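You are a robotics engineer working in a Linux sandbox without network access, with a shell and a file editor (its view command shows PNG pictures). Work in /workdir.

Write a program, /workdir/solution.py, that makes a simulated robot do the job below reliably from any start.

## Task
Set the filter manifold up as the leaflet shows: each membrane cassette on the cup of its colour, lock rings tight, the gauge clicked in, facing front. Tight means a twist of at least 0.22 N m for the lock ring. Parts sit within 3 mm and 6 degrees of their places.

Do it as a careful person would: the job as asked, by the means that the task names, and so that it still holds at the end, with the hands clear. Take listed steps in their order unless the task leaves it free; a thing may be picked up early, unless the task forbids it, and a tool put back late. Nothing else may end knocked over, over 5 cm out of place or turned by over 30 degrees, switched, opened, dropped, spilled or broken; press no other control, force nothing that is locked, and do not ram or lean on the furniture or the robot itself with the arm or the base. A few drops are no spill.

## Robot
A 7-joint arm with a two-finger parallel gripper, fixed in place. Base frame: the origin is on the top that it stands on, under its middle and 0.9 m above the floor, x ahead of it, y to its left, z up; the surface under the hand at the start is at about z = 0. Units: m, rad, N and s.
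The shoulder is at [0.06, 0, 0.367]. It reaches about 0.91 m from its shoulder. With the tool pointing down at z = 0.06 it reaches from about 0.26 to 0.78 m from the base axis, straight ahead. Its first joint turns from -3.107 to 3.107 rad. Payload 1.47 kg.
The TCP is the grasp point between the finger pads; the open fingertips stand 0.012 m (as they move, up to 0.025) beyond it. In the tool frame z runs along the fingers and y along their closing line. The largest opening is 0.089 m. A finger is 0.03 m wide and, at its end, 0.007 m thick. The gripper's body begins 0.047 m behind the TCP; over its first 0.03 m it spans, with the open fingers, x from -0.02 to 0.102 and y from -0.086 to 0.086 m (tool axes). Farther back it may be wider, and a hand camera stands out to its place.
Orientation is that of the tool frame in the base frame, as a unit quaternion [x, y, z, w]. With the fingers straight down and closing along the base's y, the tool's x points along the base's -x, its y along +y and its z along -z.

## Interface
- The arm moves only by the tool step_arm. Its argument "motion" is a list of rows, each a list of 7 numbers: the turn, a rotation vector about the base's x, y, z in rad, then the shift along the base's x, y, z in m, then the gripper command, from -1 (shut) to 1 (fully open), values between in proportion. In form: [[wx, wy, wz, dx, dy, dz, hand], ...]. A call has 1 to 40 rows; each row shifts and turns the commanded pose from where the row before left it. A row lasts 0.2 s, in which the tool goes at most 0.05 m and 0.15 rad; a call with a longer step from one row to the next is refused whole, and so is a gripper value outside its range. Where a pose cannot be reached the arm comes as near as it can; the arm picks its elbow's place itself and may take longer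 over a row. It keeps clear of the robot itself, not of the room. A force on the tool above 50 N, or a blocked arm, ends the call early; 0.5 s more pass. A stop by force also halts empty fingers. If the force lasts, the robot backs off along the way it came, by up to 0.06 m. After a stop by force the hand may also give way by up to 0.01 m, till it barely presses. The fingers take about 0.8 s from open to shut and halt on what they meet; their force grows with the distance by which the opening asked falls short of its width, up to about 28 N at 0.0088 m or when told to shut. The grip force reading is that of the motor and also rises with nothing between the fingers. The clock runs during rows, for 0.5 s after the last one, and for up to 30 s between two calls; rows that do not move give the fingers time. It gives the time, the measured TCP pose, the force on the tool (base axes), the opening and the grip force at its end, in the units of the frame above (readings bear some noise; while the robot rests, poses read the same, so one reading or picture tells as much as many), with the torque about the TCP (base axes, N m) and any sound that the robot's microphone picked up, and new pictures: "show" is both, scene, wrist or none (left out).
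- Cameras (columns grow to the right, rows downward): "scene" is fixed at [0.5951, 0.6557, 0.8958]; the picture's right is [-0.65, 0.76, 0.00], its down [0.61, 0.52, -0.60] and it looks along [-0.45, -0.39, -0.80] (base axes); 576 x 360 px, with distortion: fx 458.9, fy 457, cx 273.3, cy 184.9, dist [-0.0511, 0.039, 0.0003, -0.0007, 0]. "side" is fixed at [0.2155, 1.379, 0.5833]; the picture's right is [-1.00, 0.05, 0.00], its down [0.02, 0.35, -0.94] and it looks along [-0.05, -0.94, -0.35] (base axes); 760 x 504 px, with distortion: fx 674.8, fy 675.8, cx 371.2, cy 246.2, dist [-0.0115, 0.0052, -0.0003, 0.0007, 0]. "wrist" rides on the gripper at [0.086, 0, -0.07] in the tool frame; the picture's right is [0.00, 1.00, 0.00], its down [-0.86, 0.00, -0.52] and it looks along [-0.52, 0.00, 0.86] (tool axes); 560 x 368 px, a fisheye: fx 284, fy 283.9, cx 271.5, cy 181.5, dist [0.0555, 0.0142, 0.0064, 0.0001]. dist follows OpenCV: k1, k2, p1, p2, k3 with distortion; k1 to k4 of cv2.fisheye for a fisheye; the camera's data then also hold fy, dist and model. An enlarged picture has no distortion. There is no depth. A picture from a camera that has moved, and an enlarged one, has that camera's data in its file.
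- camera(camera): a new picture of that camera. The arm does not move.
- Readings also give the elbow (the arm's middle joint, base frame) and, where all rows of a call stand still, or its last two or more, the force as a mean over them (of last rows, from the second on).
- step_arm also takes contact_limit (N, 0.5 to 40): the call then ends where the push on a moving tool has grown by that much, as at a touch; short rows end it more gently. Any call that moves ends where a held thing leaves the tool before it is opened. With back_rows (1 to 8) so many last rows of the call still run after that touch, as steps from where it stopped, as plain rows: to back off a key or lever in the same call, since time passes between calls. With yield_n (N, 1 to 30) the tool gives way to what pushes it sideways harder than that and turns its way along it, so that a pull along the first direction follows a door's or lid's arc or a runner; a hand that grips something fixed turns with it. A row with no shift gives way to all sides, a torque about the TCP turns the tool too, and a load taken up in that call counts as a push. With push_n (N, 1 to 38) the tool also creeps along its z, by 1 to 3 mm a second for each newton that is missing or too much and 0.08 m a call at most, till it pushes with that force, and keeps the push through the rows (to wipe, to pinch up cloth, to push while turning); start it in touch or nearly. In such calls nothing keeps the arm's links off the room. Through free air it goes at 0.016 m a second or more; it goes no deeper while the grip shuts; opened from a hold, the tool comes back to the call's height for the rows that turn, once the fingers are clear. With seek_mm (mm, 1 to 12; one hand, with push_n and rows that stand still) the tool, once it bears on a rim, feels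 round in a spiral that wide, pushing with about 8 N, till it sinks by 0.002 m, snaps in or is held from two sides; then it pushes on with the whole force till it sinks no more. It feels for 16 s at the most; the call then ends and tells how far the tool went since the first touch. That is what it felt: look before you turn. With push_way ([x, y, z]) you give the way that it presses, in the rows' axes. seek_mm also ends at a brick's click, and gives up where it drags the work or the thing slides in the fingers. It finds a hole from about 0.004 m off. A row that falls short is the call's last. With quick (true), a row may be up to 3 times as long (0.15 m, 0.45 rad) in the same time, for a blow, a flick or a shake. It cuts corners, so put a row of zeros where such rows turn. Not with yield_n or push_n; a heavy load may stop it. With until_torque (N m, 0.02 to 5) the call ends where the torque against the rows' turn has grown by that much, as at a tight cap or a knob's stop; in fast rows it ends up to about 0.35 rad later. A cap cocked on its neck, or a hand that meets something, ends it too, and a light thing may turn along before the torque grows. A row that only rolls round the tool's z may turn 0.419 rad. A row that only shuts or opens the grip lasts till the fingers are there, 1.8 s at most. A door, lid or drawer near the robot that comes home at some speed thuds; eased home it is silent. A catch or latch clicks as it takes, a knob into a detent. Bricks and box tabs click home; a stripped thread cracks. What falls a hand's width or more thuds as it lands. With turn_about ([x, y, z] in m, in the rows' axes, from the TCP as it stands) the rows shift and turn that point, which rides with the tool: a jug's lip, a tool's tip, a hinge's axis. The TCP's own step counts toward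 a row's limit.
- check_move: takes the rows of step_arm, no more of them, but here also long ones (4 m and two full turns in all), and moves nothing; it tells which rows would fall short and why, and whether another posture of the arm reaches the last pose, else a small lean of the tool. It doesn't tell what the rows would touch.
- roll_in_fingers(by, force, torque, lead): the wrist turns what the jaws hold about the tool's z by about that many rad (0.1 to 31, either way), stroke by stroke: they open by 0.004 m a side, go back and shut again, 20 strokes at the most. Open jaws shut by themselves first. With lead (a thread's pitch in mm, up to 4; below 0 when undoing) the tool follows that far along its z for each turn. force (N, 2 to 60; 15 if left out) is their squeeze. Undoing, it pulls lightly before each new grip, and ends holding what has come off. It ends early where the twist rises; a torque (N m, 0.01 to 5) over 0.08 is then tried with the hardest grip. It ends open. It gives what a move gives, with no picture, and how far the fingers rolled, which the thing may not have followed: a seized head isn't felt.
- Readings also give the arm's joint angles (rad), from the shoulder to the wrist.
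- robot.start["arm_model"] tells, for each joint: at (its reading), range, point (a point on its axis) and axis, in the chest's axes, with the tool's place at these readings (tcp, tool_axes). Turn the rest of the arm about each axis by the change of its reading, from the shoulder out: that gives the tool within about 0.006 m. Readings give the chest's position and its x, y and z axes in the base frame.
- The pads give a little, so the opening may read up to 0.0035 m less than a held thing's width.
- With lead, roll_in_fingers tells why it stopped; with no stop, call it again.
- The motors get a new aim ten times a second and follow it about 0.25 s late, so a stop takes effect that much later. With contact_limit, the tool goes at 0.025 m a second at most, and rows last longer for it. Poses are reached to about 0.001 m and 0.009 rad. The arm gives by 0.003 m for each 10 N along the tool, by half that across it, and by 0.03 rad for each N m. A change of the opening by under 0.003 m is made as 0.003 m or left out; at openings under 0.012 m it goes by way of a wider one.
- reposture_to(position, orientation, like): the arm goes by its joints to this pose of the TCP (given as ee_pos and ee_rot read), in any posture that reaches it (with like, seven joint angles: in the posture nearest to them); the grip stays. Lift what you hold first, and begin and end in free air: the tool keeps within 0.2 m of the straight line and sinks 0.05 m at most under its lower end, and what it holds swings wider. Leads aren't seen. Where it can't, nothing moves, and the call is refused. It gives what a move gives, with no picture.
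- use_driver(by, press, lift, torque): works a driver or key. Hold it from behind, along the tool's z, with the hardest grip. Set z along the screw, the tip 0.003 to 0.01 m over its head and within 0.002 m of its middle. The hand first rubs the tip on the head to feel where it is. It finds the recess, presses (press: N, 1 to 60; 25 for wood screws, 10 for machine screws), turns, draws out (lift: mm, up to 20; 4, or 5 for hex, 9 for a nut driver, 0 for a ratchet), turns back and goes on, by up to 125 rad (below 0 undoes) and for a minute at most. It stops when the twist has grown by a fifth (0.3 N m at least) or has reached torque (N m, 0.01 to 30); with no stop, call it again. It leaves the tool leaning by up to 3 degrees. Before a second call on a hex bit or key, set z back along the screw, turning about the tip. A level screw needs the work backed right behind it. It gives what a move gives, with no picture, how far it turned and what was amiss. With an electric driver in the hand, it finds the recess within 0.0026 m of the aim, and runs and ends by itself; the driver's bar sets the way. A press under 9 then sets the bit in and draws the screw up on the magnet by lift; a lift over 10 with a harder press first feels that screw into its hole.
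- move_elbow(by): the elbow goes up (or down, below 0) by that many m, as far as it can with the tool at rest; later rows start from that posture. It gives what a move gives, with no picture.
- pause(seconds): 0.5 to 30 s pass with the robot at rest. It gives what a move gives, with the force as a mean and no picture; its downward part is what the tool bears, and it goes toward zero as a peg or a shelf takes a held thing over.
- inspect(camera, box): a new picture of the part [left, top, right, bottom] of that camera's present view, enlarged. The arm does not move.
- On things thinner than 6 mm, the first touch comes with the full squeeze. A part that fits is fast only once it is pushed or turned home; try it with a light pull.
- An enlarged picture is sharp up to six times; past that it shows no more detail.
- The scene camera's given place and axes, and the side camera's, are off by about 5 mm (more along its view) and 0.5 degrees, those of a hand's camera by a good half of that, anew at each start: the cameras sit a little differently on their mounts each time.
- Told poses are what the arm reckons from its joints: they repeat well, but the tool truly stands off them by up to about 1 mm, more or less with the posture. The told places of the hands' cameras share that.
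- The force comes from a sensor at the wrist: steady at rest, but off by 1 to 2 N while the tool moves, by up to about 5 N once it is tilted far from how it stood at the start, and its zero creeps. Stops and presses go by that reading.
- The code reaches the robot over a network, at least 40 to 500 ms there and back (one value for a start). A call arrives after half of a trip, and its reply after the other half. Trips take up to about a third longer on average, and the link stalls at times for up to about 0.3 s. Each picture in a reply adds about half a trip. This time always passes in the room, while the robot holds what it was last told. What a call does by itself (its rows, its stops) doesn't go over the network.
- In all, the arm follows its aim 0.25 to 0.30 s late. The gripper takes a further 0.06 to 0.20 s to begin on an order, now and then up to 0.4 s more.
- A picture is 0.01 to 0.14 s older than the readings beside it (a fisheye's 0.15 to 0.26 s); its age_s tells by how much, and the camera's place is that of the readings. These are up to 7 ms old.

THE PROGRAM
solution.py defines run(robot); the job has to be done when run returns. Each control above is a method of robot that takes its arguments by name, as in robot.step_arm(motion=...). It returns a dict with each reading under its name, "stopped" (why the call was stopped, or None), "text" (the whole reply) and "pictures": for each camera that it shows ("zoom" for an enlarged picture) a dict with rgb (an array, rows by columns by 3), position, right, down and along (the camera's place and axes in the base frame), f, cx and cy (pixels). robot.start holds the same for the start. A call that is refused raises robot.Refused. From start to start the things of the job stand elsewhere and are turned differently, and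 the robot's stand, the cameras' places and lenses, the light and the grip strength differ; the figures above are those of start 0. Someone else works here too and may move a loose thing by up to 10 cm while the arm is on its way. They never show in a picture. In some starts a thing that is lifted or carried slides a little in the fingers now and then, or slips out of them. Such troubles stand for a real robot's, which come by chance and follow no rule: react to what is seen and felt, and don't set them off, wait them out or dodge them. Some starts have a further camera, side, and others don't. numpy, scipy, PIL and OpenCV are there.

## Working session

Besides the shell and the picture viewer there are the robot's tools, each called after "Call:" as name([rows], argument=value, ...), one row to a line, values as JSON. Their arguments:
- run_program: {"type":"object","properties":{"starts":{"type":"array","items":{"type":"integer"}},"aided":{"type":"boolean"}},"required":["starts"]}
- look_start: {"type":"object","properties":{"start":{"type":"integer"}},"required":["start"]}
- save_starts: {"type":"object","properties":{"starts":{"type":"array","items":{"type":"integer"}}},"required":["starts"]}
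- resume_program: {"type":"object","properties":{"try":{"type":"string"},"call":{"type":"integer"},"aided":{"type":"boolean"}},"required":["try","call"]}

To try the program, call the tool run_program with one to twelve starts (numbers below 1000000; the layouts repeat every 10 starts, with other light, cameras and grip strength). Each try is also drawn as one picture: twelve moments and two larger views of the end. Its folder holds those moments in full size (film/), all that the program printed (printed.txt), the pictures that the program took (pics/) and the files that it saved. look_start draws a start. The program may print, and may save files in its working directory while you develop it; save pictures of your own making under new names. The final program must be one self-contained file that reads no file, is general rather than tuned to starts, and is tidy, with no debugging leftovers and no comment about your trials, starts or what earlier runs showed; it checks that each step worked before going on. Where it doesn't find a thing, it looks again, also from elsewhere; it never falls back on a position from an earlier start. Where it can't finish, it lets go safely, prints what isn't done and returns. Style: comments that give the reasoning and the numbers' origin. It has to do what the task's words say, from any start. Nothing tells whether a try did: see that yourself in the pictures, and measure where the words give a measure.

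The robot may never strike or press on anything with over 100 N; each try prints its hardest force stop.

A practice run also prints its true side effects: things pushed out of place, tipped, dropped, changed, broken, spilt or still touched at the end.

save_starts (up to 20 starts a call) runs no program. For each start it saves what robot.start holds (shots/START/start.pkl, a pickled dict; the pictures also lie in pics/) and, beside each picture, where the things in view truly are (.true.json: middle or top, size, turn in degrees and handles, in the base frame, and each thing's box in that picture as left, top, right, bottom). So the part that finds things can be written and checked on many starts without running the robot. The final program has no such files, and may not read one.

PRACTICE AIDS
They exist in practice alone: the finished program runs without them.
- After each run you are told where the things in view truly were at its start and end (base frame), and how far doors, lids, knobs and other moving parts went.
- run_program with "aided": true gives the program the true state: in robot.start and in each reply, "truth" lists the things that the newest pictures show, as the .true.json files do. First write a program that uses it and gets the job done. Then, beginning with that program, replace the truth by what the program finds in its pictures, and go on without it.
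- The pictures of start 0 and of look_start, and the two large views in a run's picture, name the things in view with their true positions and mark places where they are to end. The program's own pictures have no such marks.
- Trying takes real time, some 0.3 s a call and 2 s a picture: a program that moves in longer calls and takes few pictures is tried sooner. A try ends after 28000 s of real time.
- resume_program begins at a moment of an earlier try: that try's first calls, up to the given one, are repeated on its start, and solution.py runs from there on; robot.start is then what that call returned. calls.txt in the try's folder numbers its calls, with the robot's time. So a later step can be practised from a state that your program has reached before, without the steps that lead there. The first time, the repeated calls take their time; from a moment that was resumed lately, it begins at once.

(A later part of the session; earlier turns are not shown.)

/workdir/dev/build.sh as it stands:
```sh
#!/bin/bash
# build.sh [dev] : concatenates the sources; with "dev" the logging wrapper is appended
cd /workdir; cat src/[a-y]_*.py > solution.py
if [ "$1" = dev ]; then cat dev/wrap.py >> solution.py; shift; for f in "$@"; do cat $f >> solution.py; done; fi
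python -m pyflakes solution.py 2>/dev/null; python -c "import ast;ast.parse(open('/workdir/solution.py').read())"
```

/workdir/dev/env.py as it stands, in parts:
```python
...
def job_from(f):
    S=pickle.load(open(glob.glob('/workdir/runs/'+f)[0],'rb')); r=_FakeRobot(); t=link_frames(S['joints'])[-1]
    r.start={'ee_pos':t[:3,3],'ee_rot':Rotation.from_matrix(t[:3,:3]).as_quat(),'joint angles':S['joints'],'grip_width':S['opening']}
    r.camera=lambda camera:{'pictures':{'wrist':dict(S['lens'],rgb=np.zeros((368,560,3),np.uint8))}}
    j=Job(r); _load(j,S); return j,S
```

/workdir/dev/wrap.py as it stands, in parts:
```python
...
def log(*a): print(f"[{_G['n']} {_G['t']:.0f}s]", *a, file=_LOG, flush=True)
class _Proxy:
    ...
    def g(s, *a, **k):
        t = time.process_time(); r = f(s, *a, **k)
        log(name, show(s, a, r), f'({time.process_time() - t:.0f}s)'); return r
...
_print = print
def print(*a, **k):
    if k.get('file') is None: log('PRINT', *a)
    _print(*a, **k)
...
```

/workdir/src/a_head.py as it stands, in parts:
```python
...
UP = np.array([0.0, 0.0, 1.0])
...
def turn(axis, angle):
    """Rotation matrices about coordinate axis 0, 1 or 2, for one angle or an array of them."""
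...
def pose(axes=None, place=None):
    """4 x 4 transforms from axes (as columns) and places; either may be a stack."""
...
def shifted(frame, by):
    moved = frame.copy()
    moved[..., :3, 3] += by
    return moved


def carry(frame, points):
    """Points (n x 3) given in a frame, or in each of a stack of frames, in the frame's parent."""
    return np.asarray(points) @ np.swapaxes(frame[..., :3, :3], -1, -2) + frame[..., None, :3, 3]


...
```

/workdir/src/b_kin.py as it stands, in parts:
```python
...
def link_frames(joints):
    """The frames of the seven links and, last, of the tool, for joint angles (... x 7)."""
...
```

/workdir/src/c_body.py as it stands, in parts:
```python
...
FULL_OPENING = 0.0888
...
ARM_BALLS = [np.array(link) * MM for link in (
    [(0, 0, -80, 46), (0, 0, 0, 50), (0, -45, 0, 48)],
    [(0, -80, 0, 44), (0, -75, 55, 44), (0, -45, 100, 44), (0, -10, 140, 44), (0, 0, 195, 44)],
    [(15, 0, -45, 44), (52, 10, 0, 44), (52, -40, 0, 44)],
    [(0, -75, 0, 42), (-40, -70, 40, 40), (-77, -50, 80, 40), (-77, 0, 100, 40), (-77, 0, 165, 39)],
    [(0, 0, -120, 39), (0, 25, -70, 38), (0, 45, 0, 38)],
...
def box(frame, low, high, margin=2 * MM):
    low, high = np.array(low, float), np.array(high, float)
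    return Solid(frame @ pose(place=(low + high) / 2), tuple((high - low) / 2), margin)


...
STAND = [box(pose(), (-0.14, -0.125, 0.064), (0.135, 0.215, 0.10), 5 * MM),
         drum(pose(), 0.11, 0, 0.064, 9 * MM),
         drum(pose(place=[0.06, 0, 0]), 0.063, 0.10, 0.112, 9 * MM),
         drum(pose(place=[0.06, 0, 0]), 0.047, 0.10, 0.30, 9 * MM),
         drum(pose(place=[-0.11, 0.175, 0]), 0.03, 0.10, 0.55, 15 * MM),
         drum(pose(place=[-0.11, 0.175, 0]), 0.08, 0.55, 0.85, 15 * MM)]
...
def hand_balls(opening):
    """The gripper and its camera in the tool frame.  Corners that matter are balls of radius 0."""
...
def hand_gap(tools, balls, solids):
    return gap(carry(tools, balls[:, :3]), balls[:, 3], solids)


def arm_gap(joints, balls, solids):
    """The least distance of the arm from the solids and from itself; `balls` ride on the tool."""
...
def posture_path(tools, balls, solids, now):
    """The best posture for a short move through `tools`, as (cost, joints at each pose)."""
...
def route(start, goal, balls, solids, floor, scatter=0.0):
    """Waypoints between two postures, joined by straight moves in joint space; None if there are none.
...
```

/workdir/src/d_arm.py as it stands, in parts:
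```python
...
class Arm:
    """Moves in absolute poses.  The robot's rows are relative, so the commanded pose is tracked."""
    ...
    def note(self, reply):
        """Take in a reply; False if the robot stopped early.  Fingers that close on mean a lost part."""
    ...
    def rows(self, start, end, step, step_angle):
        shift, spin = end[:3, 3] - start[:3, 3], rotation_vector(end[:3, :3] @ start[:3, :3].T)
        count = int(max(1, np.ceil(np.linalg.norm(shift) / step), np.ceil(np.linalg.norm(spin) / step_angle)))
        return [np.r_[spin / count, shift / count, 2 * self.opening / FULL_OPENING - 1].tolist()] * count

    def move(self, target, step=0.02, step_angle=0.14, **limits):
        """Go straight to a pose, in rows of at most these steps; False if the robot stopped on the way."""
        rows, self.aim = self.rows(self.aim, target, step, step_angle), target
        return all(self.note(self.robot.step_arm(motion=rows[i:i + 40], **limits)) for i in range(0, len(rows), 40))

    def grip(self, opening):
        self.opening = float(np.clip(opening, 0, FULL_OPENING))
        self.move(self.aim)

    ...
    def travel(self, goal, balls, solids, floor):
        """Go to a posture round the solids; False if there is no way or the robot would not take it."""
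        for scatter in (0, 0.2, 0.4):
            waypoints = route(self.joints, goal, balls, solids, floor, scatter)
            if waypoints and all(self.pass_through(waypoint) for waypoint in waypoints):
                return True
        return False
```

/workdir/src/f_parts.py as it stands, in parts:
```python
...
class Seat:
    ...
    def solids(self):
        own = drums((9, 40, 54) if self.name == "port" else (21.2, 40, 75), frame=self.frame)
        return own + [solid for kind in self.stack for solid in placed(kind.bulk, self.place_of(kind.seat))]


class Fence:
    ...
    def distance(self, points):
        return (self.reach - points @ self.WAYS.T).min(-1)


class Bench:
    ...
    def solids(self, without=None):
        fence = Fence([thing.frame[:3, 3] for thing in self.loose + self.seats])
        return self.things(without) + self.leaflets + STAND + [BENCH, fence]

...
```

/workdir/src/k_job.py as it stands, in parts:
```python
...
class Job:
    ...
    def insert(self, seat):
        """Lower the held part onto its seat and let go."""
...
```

View /workdir/dev/v.png

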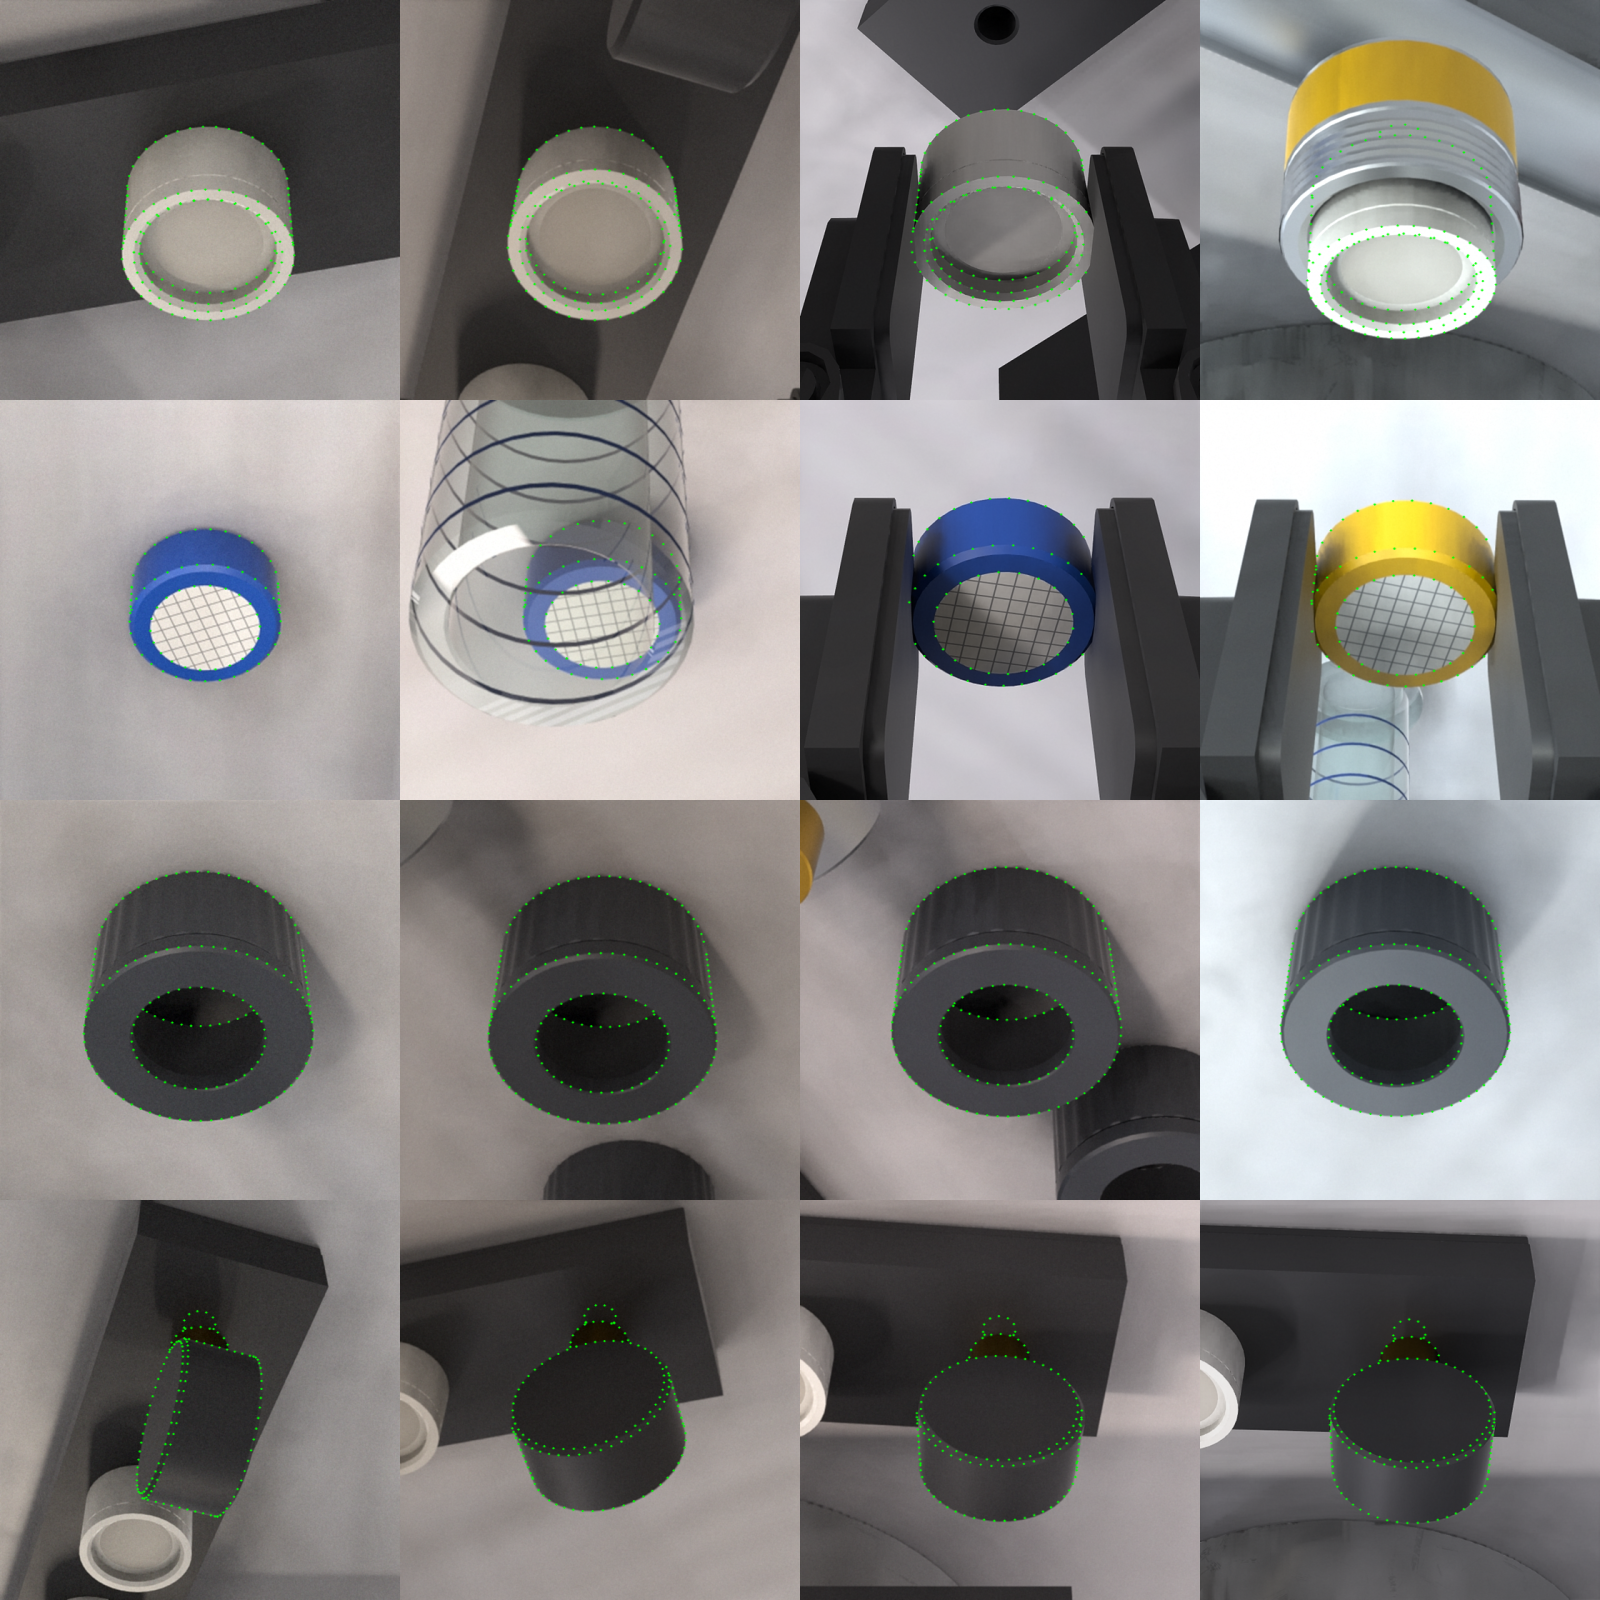

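```bash
cd /workdir && ls runs/030_start24/ | grep -v "^v"; sed -n '134,145p' runs/030_start24/calls.txt | cut -c1-260; cat > dev/t.py <<'E'
exec(open('/workdir/dev/env.py').read())
np.set_printoptions(precision=3)
for f in sorted(glob.glob('/workdir/runs/030_start24/noway*.pkl')):
    j,S=job_from(f.split('runs/')[1]); g=S['goal']; print(S['joints'],link_frames(S['joints'])[-1][:3,3],'->',g,link_frames(g)[-1][:3,3],link_frames(g)[-1][:3,2],S['held'] and S['held'][0], arm_gap(g[None],hand_balls(S['opening']),j.bench.solids()),hand_gap(link_frames(g[None])[-1],hand_balls(S['opening']),j.bench.solids()))
E
python dev/t.py; grep -B3 -A3 REFUSED runs/030_start25/log.txt runs/030_start28/log.txt -h | cut -c1-150 | head -40
```

```text
calls.txt
film
film.png
fits.pkl
log.txt
noway0154.pkl
noway0173.pkl
noway0192.pkl
noway0211.pkl
noway0230.pkl
noway0249.pkl
pics
printed.txt
s0133.pkl
solution.py
134 252.3 s step_arm
135 254.4 s reposture_to
136 256.3 s reposture_to
137 257.6 s reposture_to
138 258.6 s reposture_to
139 259.7 s reposture_to
140 260.8 s reposture_to
141 266.9 s step_arm
142 275.1 s step_arm
143 281.9 s step_arm
144 289.6 s step_arm
145 297.4 s step_arm
[-1.302  0.482  2.128  2.871  2.316 -0.578 -2.244] [0.23  0.099 0.155] -> [-1.428  0.166  2.102  2.885  2.741 -0.372 -2.609] [0.189 0.069 0.12 ] [-0.003 -0.002 -1.   ] None [0.05] [0.021]
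[-1.297  0.483  2.119  2.868  2.316 -0.581 -2.248] [0.23  0.099 0.155] -> [-1.428  0.166  2.102  2.885  2.741 -0.372 -2.609] [0.189 0.069 0.12 ] [-0.003 -0.002 -1.   ] None [0.05] [0.021]
[-1.297  0.483  2.119  2.868  2.316 -0.581 -2.248] [0.23  0.099 0.155] -> [-1.428  0.166  2.102  2.885  2.741 -0.372 -2.609] [0.189 0.069 0.12 ] [-0.003 -0.002 -1.   ] None [0.05] [0.021]
[-1.297  0.483  2.119  2.868  2.316 -0.581 -2.248] [0.23  0.099 0.155] -> [-1.428  0.166  2.102  2.885  2.741 -0.372 -2.609] [0.189 0.069 0.12 ] [-0.003 -0.002 -1.   ] None [0.05] [0.021]
[-1.297  0.483  2.119  2.868  2.316 -0.581 -2.248] [0.23  0.099 0.155] -> [-1.428  0.166  2.102  2.885  2.741 -0.372 -2.609] [0.189 0.069 0.12 ] [-0.003 -0.002 -1.   ] None [0.05] [0.021]
[-1.297  0.483  2.119  2.868  2.316 -0.581 -2.248] [0.23  0.099 0.155] -> [-1.428  0.166  2.102  2.885  2.741 -0.372 -2.609] [0.189 0.069 0.12 ] [-0.003 -0.002 -1.   ] None [0.05] [0.021]
[145 318s] squeeze w 0.032 F [0.3, -0.2, 1.6] (0s)
[149 324s]    fit measure_grasp/locate_held [45] q 0.87 at [200.6 153.4  72.6] tilt 0.4 support err [-0.4  0.3  0.6] truetilt 0
[149 324s]    fit measure_grasp/locate_held [45] q 0.87 at [200.5 153.5  72.5] tilt 0.5 support err [-0.4  0.3  0.5] truetilt 0
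[151 328s] REFUSED reposture_to it found no way there; nothing moved
[159 340s]    fit measure_grasp/locate_held [46] q 0.75 at [308.  340.6 115.4] tilt 0.0 support err [0.  0.6 0.4] truetilt 0
[159 340s]    fit measure_grasp/locate_held [46] q 0.76 at [308.  340.5 115.4] tilt 0.0 support err [0.  0.5 0.4] truetilt 0
[160 340s]    fit bring/measure_seat [47] q 0.89 at [308.4 340.9   0.1] tilt 0.0 
--
[95 179s] candidates lock ring spots 306 [[367.0, -652.0], [296.0, -508.0], [381.0, -432.0], [-193.0, 148.0], [146.0, -430.0], [181.0, -552.0]] (9s)
[99 196s]    fit confirm/locate [34] q 0.93 at [ 298.3 -508.4   -0.3] tilt 0.1 lock ring err [ 0.3  0.6 -0.8] truetilt 0
[102 200s]    fit confirm/locate [35] q 0.89 at [ 382.6 -432.9   -0.2] tilt 0.1 lock ring err [-0.4  0.1 -0.7] truetilt 0
[105 206s] REFUSED reposture_to it found no way there; nothing moved
[110 213s] REFUSED reposture_to it found no way there; nothing moved
[111 213s] REFUSED reposture_to it found no way there; nothing moved
[116 218s] REFUSED reposture_to it found no way there; nothing moved
[117 218s] REFUSED reposture_to it found no way there; nothing moved
[122 224s] REFUSED reposture_to it found no way there; nothing moved
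[125 227s]    fit confirm/locate [36] q 0.02 at [-199.6  152.2    0.1] tilt 0.4 lock ring err [-582.6  585.1   -0.4] truetilt 0
[128 231s]    fit confirm/locate [36, 37] q 0.03 at [-198.2  151.3    0.4] tilt 0.7 lock ring err [-581.3  584.4   -0.1] truetilt 0
[133 240s]    fit confirm/locate [38] q 0.16 at [ 147.9 -427.9   -0.1] tilt 0.5 lock ring err [-150.1   81.2   -0.6] truetilt 0
--
[255 463s] squeeze w 0.0248 F [-0.2, -0.1, 0.8] (0s)
[259 469s]    fit measure_grasp/locate_held [65] q 0.69 at [182.6  53.2  90. ] tilt 0.3 cassette err [0.6 0.2 0.5] truetilt 0
[259 469s]    fit measure_grasp/locate_held [65] q 0.81 at [180.5  53.2  88.7] tilt 1.5 cassette err [-1.4  0.2 -0.8] truetilt 0
[263 477s] REFUSED reposture_to it found no way there; nothing moved
[271 488s]    fit measure_grasp/locate_held [66] q 0.92 at [ 260.4 -140.6  140.9] tilt 0.4 cassette err [-1.7  1.4 -0.6] truetilt 2
[271 488s]    fit measure_grasp/locate_held [66] q 0.62 at [ 261.4 -141.3  141.7] tilt 4.9 cassette err [-1.   1.   0.2] truetilt 2
[272 488s]    fit bring/measure_seat [67] q 0.63 at [ 250.1 -133.5    0. ] tilt 0.0 
--
[316 564s] squeeze w 0.0248 F [-0.2, -0.4, 0.9] (0s)
[320 570s]    fit measure_grasp/locate_held [75] q 0.83 at [291.1  28.6  92. ] tilt 0.2 cassette err [ 0.1 -0.4  0.5] truetilt 0
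[320 570s]    fit measure_grasp/locate_held [75] q 0.54 at [287.2  29.8  88.4] tilt 1.2 cassette err [-3.9  0.8 -3.1] truetilt 0
[323 574s] REFUSED reposture_to it found no way there; nothing moved
[331 585s]    fit measure_grasp/locate_held [76] q 0.81 at [ 191.8 -303.7  142. ] tilt 0.2 cassette err [-0.2  0.3  0.5] truetilt 0
[331 585s]    fit measure_grasp/locate_held [76] q 0.89 at [ 193.9 -303.9  140.1] tilt 1.5 cassette err [ 1.7  0.2 -1.4] truetilt 0
[332 585s]    fit bring/measure_seat [77] q 0.61 at [ 191.9 -303.4   -0.1] tilt 0.0 
```

```bash
cd /workdir && cat > dev/t.py <<'E'
exec(open('/workdir/dev/env.py').read())
np.set_printoptions(precision=3)
j,S=job_from('030_start24/noway0173.pkl'); a,g=S['joints'],S['goal']; B=hand_balls(S['opening'])
for q in np.linspace(a,g,6):
    F=link_frames(q); t=F[-1]; C=carry(t,B[:,:3])
    d=np.array([s.distance(C)+s.margin-B[:,3] for s in STAND]); i,k=np.unravel_index(d.argmin(),d.shape)
    L_=[(carry(f,b[:,:3]),b[:,3]) for f,b in zip(F[:6]+F[7:],ARM_BALLS+[B])]
    P=sorted([((np.linalg.norm(L_[x][0][:,None]-L_[y][0],axis=-1)-L_[x][1][:,None]-L_[y][1]).min().round(3),x,y) for x in range(7) for y in range(x+2,7)])[:5]
    A=[min((s.distance(c)+s.margin-r).min() for s in STAND).round(3) for c,r in L_[2:6]]
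    print(t[:3,3],t[:3,0],t[:3,2],'stand',i,B[k]*1000,d.min().round(3),[(float(p),x,y) for p,x,y in P],np.array(A))
E
python dev/t.py
```

```text
[0.23  0.099 0.155] [0.779 0.618 0.111] [ 0.079  0.079 -0.994] stand 0 [-15.    -29.     23.442   0.   ] 0.074 [(0.039, 4, 6), (0.048, 1, 3), (0.065, 3, 5), (0.082, 0, 6), (0.083, 0, 5)] [0.224 0.216 0.189 0.098]
[0.219 0.091 0.147] [0.795 0.602 0.075] [ 0.051  0.057 -0.997] stand 0 [-15.    -29.     23.442   0.   ] 0.061 [(0.039, 4, 6), (0.048, 1, 3), (0.068, 3, 5), (0.074, 0, 6), (0.077, 0, 5)] [0.21  0.212 0.185 0.09 ]
[0.209 0.085 0.14 ] [0.812 0.582 0.046] [ 0.028  0.039 -0.999] stand 0 [-15.    -29.     23.442   0.   ] 0.049 [(0.039, 4, 6), (0.048, 1, 3), (0.067, 0, 6), (0.071, 3, 5), (0.072, 0, 5)] [0.196 0.208 0.18  0.082]
[0.201 0.079 0.134] [0.83  0.558 0.023] [ 0.011  0.024 -1.   ] stand 0 [-15.    -29.     23.442   0.   ] 0.039 [(0.039, 4, 6), (0.048, 1, 3), (0.062, 0, 6), (0.066, 0, 5), (0.074, 3, 5)] [0.182 0.205 0.174 0.074]
[0.194 0.074 0.127] [0.848 0.53  0.006] [ 0.     0.011 -1.   ] stand 0 [-15.    -29.     23.442   0.   ] 0.031 [(0.039, 4, 6), (0.048, 1, 3), (0.059, 0, 6), (0.061, 0, 5), (0.077, 3, 5)] [0.168 0.201 0.168 0.067]
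[0.189 0.069 0.12 ] [ 0.866  0.5   -0.004] [-0.003 -0.002 -1.   ] stand 0 [-15.    -29.     23.442   0.   ] 0.026 [(0.039, 4, 6), (0.048, 1, 3), (0.056, 0, 5), (0.057, 0, 6), (0.081, 3, 5)] [0.155 0.196 0.162 0.061]
```

View /workdir/runs/030_start24/film.png

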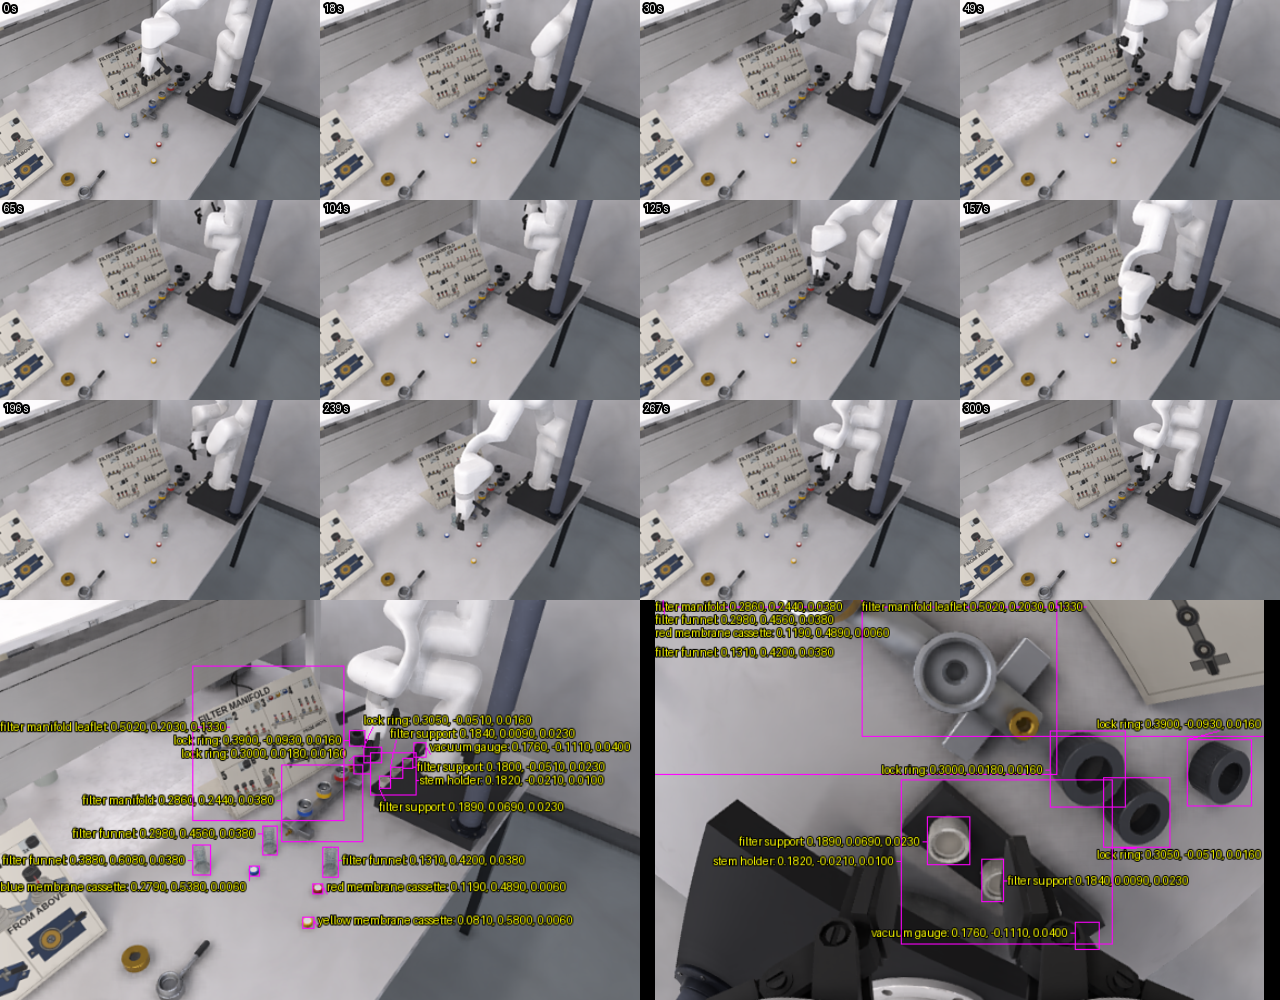

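```bash
cd /workdir && python - <<'E'
import sys; sys.path.insert(0,'dev'); from sub import sub
sub('d','self.opening = self.width\n','self.opening = min(self.width, FULL_OPENING)\n')
E
cat > /tmp/x.py <<'E'
def experiment(robot):
    np.set_printoptions(precision=2)
    arm=Arm(robot); arm.move(shifted(arm.tool,.05*UP)); arm.grip(.044)
    a=np.array([-1.297,0.483,2.119,2.868,2.316,-0.581,-2.248]); g=np.array([-1.428,0.166,2.102,2.885,2.741,-0.372,-2.609])
    S=STAND+[box(pose(),(-3,-3,-1),(3,3,.1))]; B=hand_balls(.044)
    def rp(q,like=True):
        t=link_frames(q)[-1]
        try:
            k=dict(like=q.tolist()) if like else {}
            r=robot.reposture_to(position=t[:3,3].tolist(),orientation=Rotation.from_matrix(t[:3,:3]).as_quat().tolist(),**k); arm.aim=t; arm.note(r); _print('ok',q,arm.joints-q); return True
        except robot.Refused as e: _print('no',q,str(e)[:200]); return False
    _print(arm.travel(a,B,S,.1),arm.joints)
    rp(a)
    for f in (.1,.2,.5,1): rp(a+f*(g-a))
    T=link_frames(g)[-1]
    _print(robot.check_move(motion=arm.rows(arm.aim,T,9,9))[:300])
    arm.move(T); _print(arm.joints,(arm.tool-T)[:3,3]*1000)
    rp(g); rp(arm.joints)
    arm.move(shifted(T,.05*UP)); _print(arm.joints); rp(arm.joints)
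    arm.move(shifted(T,.1*UP)); _print(arm.joints); rp(arm.joints)
    rp(g); rp(a)
E
dev/build.sh dev /tmp/x.py
```

```text
(no output)
```

Call:
run_program(starts=[24])

```text
start 24: the program ran to its end; ended at 20 s after 28 calls; force stops 0; side effects: none; picture: runs/031_start24/film.png
truly, at the start (base frame, m): filter manifold middle [0.286, 0.244, 0.038], turned -88.0 degrees; filter support middle [0.189, 0.069, 0.023], turned -94.0 degrees; blue membrane cassette middle [0.279, 0.538, 0.006], turned -94.0 degrees; filter funnel middle [0.131, 0.42, 0.038], turned -98.0 degrees; filter support middle [0.184, 0.009, 0.023], turned -94.0 degrees; yellow membrane cassette middle [0.081, 0.58, 0.006], turned -91.0 degrees; filter funnel middle [0.298, 0.456, 0.038], turned -70.0 degrees; filter support middle [0.18, -0.051, 0.023], turned -94.0 degrees; red membrane cassette middle [0.119, 0.489, 0.006], turned -97.0 degrees; filter funnel middle [0.388, 0.608, 0.038], turned -115.0 degrees; lock ring middle [0.3, 0.018, 0.016], turned -91.0 degrees; lock ring middle [0.305, -0.051, 0.016], turned -92.0 degrees; lock ring middle [0.39, -0.093, 0.016], turned -78.0 degrees; vacuum gauge middle [0.176, -0.111, 0.04], turned -94.0 degrees; filter manifold leaflet middle [0.502, 0.203, 0.133], turned -99.0 degrees
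truly, at the end (base frame, m): filter manifold middle [0.286, 0.244, 0.038], turned -88.0 degrees; filter support middle [0.189, 0.069, 0.023], turned -94.0 degrees; blue membrane cassette middle [0.279, 0.538, 0.006], turned -94.0 degrees; filter funnel middle [0.131, 0.42, 0.038], turned -98.0 degrees; filter support middle [0.184, 0.009, 0.023], turned -94.0 degrees; yellow membrane cassette middle [0.081, 0.58, 0.006], turned -91.0 degrees; filter funnel middle [0.298, 0.456, 0.038], turned -70.0 degrees; filter support middle [0.18, -0.051, 0.023], turned -94.0 degrees; red membrane cassette middle [0.119, 0.489, 0.006], turned -97.0 degrees; filter funnel middle [0.388, 0.608, 0.038], turned -115.0 degrees; lock ring middle [0.3, 0.018, 0.016], turned -91.0 degrees; lock ring middle [0.305, -0.051, 0.016], turned -92.0 degrees; lock ring middle [0.39, -0.093, 0.016], turned -78.0 degrees; vacuum gauge middle [0.176, -0.111, 0.04], turned -94.0 degrees; stem holder middle [0.182, -0.021, 0.01], turned -94.0 degrees; filter manifold leaflet middle [0.502, 0.203, 0.133], turned -99.0 degrees
False [-1.22  0.56  2.08  2.89  2.21 -0.63 -2.12]
no [-1.3   0.48  2.12  2.87  2.32 -0.58 -2.25] it found no way there; nothing moved
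no [-1.31  0.45  2.12  2.87  2.36 -0.56 -2.28] it found no way there; nothing moved
no [-1.32  0.42  2.12  2.87  2.4  -0.54 -2.32] it found no way there; nothing moved
no [-1.36  0.32  2.11  2.88  2.53 -0.48 -2.43] it found no way there; nothing moved
no [-1.43  0.17  2.1   2.88  2.74 -0.37 -2.61] it found no way there; nothing moved
ion.py", line 1922, in experiment
    _print(robot.check_move(motion=arm.rows(arm.aim,T,9,9))[:300])
           ~~~~~~~~~~~~~~~~~~~~~~~~~~~~~~~~~~~~~~~~~~~~~~~~^^^^^^
KeyError: slice(None, 300, None)
```

```bash
cd /workdir && sed -i 's/_print(robot.check_move(motion=arm.rows(arm.aim,T,9,9))\[:300\])/_print(robot.check_move(motion=arm.rows(arm.aim,T,9,9))); _print(robot.check_move(motion=arm.rows(arm.aim,shifted(T,[-.08,0,0]),9,9)))/' /tmp/x.py && dev/build.sh dev /tmp/x.py
```

```text
(no output)
```

Call:
run_program(starts=[24], aided=true)

```text
start 24: the program ran to its end; ended at 26 s after 38 calls; force stops 0; side effects: none; picture: runs/032_start24/film.png
truly, at the start (base frame, m): filter manifold middle [0.286, 0.244, 0.038], turned -88.0 degrees; filter support middle [0.189, 0.069, 0.023], turned -94.0 degrees; blue membrane cassette middle [0.279, 0.538, 0.006], turned -94.0 degrees; filter funnel middle [0.131, 0.42, 0.038], turned -98.0 degrees; filter support middle [0.184, 0.009, 0.023], turned -94.0 degrees; yellow membrane cassette middle [0.081, 0.58, 0.006], turned -91.0 degrees; filter funnel middle [0.298, 0.456, 0.038], turned -70.0 degrees; filter support middle [0.18, -0.051, 0.023], turned -94.0 degrees; red membrane cassette middle [0.119, 0.489, 0.006], turned -97.0 degrees; filter funnel middle [0.388, 0.608, 0.038], turned -115.0 degrees; lock ring middle [0.3, 0.018, 0.016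], turned -91.0 degrees; lock ring middle [0.305, -0.051, 0.016], turned -92.0 degrees; lock ring middle [0.39, -0.093, 0.016], turned -78.0 degrees; vacuum gauge middle [0.176, -0.111, 0.04], turned -94.0 degrees; filter manifold leaflet middle [0.502, 0.203, 0.133], turned -99.0 degrees
truly, at the end (base frame, m): filter manifold middle [0.286, 0.244, 0.038], turned -88.0 degrees; filter support middle [0.189, 0.069, 0.023], turned -94.0 degrees; blue membrane cassette middle [0.279, 0.538, 0.006], turned -94.0 degrees; filter funnel middle [0.131, 0.42, 0.038], turned -98.0 degrees; filter support middle [0.184, 0.009, 0.023], turned -94.0 degrees; yellow membrane cassette middle [0.081, 0.58, 0.006], turned -91.0 degrees; filter funnel middle [0.298, 0.456, 0.038], turned -70.0 degrees; filter support middle [0.18, -0.051, 0.023], turned -94.0 degrees; red membrane cassette middle [0.119, 0.489, 0.006], turned -97.0 degrees; filter funnel middle [0.388, 0.608, 0.038], turned -115.0 degrees; lock ring middle [0.3, 0.018, 0.016], turned -91.0 degrees; lock ring middle [0.305, -0.051, 0.016], turned -92.0 degrees; lock ring middle [0.39, -0.093, 0.016], turned -78.0 degrees; vacuum gauge middle [0.176, -0.111, 0.04], turned -94.0 degrees; stem holder middle [0.182, -0.021, 0.01], turned -94.0 degrees; filter manifold leaflet middle [0.502, 0.203, 0.133], turned -99.0 degrees
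 'size': [0.037, 0.037, 0.075], 'yaw': -98.0, 'tilt': 0, 'foot_top_z': [0.0, 0.075]}, {'name': 'filter support', 'centre': [0.184, 0.009, 0.023], 'size': [0.032, 0.032, 0.034], 'yaw': -94.0, 'tilt': 0, 'foot_top_z': [0.006, 0.04]}, {'name': 'yellow membrane cassette', 'centre': [0.081, 0.58, 0.006], 'size': [0.025, 0.025, 0.011], 'yaw': -91.0, 'tilt': 0, 'foot_top_z': [0.0, 0.011]}, {'name': 'filter funnel', 'centre': [0.298, 0.456, 0.038], 'size': [0.037, 0.037, 0.075], 'yaw': -70.0, 'tilt': 0, 'foot_top_z': [0.0, 0.075]}, {'name': 'filter support', 'centre': [0.18, -0.051, 0.023], 'size': [0.032, 0.032, 0.034], 'yaw': -94.0, 'tilt': 0, 'foot_top_z': [0.006, 0.04]}, {'name': 'red membrane cassette', 'centre': [0.119, 0.489, 0.006], 'size': [0.025, 0.025, 0.011], 'yaw': -97.0, 'tilt': 0, 'foot_top_z': [0.0, 0.011]}, {'name': 'filter funnel', 'centre': [0.388, 0.608, 0.038], 'size': [0.037, 0.037, 0.075], 'yaw': -115.0, 'tilt': 0, 'foot_top_z': [0.0, 0.075]}, {'name': 'lock ring', 'centre': [0.3, 0.018, 0.016], 'size': [0.052, 0.052, 0.031], 'yaw': -91.0, 'tilt': 0, 'foot_top_z': [0.0, 0.031]}, {'name': 'lock ring', 'centre': [0.305, -0.051, 0.016], 'size': [0.052, 0.052, 0.031], 'yaw': -92.0, 'tilt': 0, 'foot_top_z': [0.0, 0.031]}, {'name': 'lock ring', 'centre': [0.39, -0.093, 0.016], 'size': [0.052, 0.052, 0.031], 'yaw': -78.0, 'tilt': 0, 'foot_top_z': [0.0, 0.031]}, {'name': 'vacuum gauge', 'centre': [0.176, -0.111, 0.04], 'size': [0.04, 0.02, 0.063], 'yaw': -94.0, 'tilt': 0, 'foot_top_z': [0.008, 0.071]}, {'name': 'stem holder', 'centre': [0.182, -0.021, 0.01], 'size': [0.24, 0.052, 0.02], 'yaw': -94.0, 'tilt': 0, 'foot_top_z': [0.0, 0.02]}, {'name': 'filter manifold leaflet', 'centre': [0.502, 0.203, 0.133], 'size': [0.42, 0.193, 0.265], 'yaw': -99.0, 'tilt': 0, 'foot_top_z':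 [0.0, 0.265]}], 'pictures': {}}
[-1.67  0.11  2.27  2.87  2.9  -0.36 -2.83] [-0.08 -0.58  0.08]
no [-1.43  0.17  2.1   2.88  2.74 -0.37 -2.61] it found no way there; nothing moved
no [-1.67  0.11  2.27  2.87  2.9  -0.36 -2.83] it found no way there; nothing moved
[-1.74  0.4   2.45  2.88  2.71 -0.63 -2.56]
no [-1.74  0.4   2.45  2.88  2.71 -0.63 -2.56] it found no way there; nothing moved
[-1.84  0.55  2.59  2.81  2.77 -0.85 -2.6 ]
no [-1.84  0.55  2.59  2.81  2.77 -0.85 -2.6 ] it found no way there; nothing moved
no [-1.43  0.17  2.1   2.88  2.74 -0.37 -2.61] it found no way there; nothing moved
no [-1.3   0.48  2.12  2.87  2.32 -0.58 -2.25] it found no way there; nothing moved
```

```bash
cd /workdir && cat runs/032_start24/printed.txt | cut -c1-700 | tail -17
```

```text
False [-1.22  0.55  2.07  2.89  2.21 -0.63 -2.12]
no [-1.3   0.48  2.12  2.87  2.32 -0.58 -2.25] it found no way there; nothing moved
no [-1.31  0.45  2.12  2.87  2.36 -0.56 -2.28] it found no way there; nothing moved
no [-1.32  0.42  2.12  2.87  2.4  -0.54 -2.32] it found no way there; nothing moved
no [-1.36  0.32  2.11  2.88  2.53 -0.48 -2.43] it found no way there; nothing moved
no [-1.43  0.17  2.1   2.88  2.74 -0.37 -2.61] it found no way there; nothing moved
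{'stopped': None, 'text': 'every row is in reach', 'every row is in reach': '', 'truth': [{'name': 'filter manifold', 'centre': [0.286, 0.244, 0.038], 'size': [0.33, 0.096, 0.075], 'yaw': -88.0, 'tilt': 0, 'foot_top_z': [0.0, 0.075]}, {'name': 'filter support', 'centre': [0.189, 0.069, 0.023], 'size': [0.032, 0.032, 0.034], 'yaw': -94.0, 'tilt': 0, 'foot_top_z': [0.006, 0.04]}, {'name': 'blue membrane cassette', 'centre': [0.279, 0.538, 0.006], 'size': [0.025, 0.025, 0.011], 'yaw': -94.0, 'tilt': 0, 'foot_top_z': [0.0, 0.011]}, {'name': 'filter funnel', 'centre': [0.131, 0.42, 0.038], 'size': [0.037, 0.037, 0.075], 'yaw': -98.0, 'tilt': 0, 'foot_top_z': [0.0, 0.075]}, {'name': 'filter suppor
{'stopped': None, 'text': "would fall short: row 1 (row 1: the arm would meet the robot's body; short by 0.055 m and 0.087 rad; no clear posture reaches the last pose from here)", 'would fall short': "row 1 (row 1: the arm would meet the robot's body; short by 0.055 m and 0.087 rad; no clear posture reaches the last pose from here)", 'truth': [{'name': 'filter manifold', 'centre': [0.286, 0.244, 0.038], 'size': [0.33, 0.096, 0.075], 'yaw': -88.0, 'tilt': 0, 'foot_top_z': [0.0, 0.075]}, {'name': 'filter support', 'centre': [0.189, 0.069, 0.023], 'size': [0.032, 0.032, 0.034], 'yaw': -94.0, 'tilt': 0, 'foot_top_z': [0.006, 0.04]}, {'name': 'blue membrane cassette', 'centre': [0.279, 0.538, 0.0
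[-1.67  0.11  2.27  2.87  2.9  -0.36 -2.83] [-0.08 -0.58  0.08]
no [-1.43  0.17  2.1   2.88  2.74 -0.37 -2.61] it found no way there; nothing moved
no [-1.67  0.11  2.27  2.87  2.9  -0.36 -2.83] it found no way there; nothing moved
[-1.74  0.4   2.45  2.88  2.71 -0.63 -2.56]
no [-1.74  0.4   2.45  2.88  2.71 -0.63 -2.56] it found no way there; nothing moved
[-1.84  0.55  2.59  2.81  2.77 -0.85 -2.6 ]
no [-1.84  0.55  2.59  2.81  2.77 -0.85 -2.6 ] it found no way there; nothing moved
no [-1.43  0.17  2.1   2.88  2.74 -0.37 -2.61] it found no way there; nothing moved
no [-1.3   0.48  2.12  2.87  2.32 -0.58 -2.25] it found no way there; nothing moved
```

```bash
cd /workdir && cat > /tmp/x.py <<'E'
def experiment(robot):
    arm=Arm(robot); arm.move(shifted(arm.tool,.05*UP)); arm.grip(.044)
    S=STAND+[box(pose(),(-3,-3,-1),(3,3,.09))]; B=hand_balls(.044); rng=np.random.default_rng(); D=[]
    try: robot.reposture_to(position=[2,0,.3],orientation=[0,1,0,0])
    except robot.Refused as e: log('far',e)
    def rp(q):
        t=link_frames(q)[-1]; q0=arm.joints
        try:
            r=robot.reposture_to(position=t[:3,3].tolist(),orientation=Rotation.from_matrix(t[:3,:3]).as_quat().tolist(),like=q.tolist()); arm.aim=t; arm.note(r); D.append((q0,q,arm.joints,r['stopped'])); return True
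        except robot.Refused as e: D.append((q0,q,None,str(e))); return False
    arm.repose=rp
    while len(D)<130:
        r=rng.uniform(.12,.22); b=rng.uniform(-1.5,1.3); z=rng.uniform(.13,.2)
        t=pose(turn(2,rng.uniform(0,6.3))@turn(1,np.pi+rng.choice([0,0,.26,-.26,.5])),[.06+r*np.cos(b),r*np.sin(b),z])
        if hand_gap(t[None],B,S)[0]<.005: continue
        c,j=posture_path(t[None],B,S,arm.joints)
        if not np.isfinite(c): continue
        w=route(arm.joints,j[0],B,S,.09)
        if not w: continue
        for p in w:
            n=int(np.abs(p-arm.joints).max()/.8)+1
            for q in np.linspace(arm.joints,p,n+1)[1:]: rp(q)
        pickle.dump(D,open('D.pkl','wb'))
E
dev/build.sh dev /tmp/x.py
```

```text
(no output)
```

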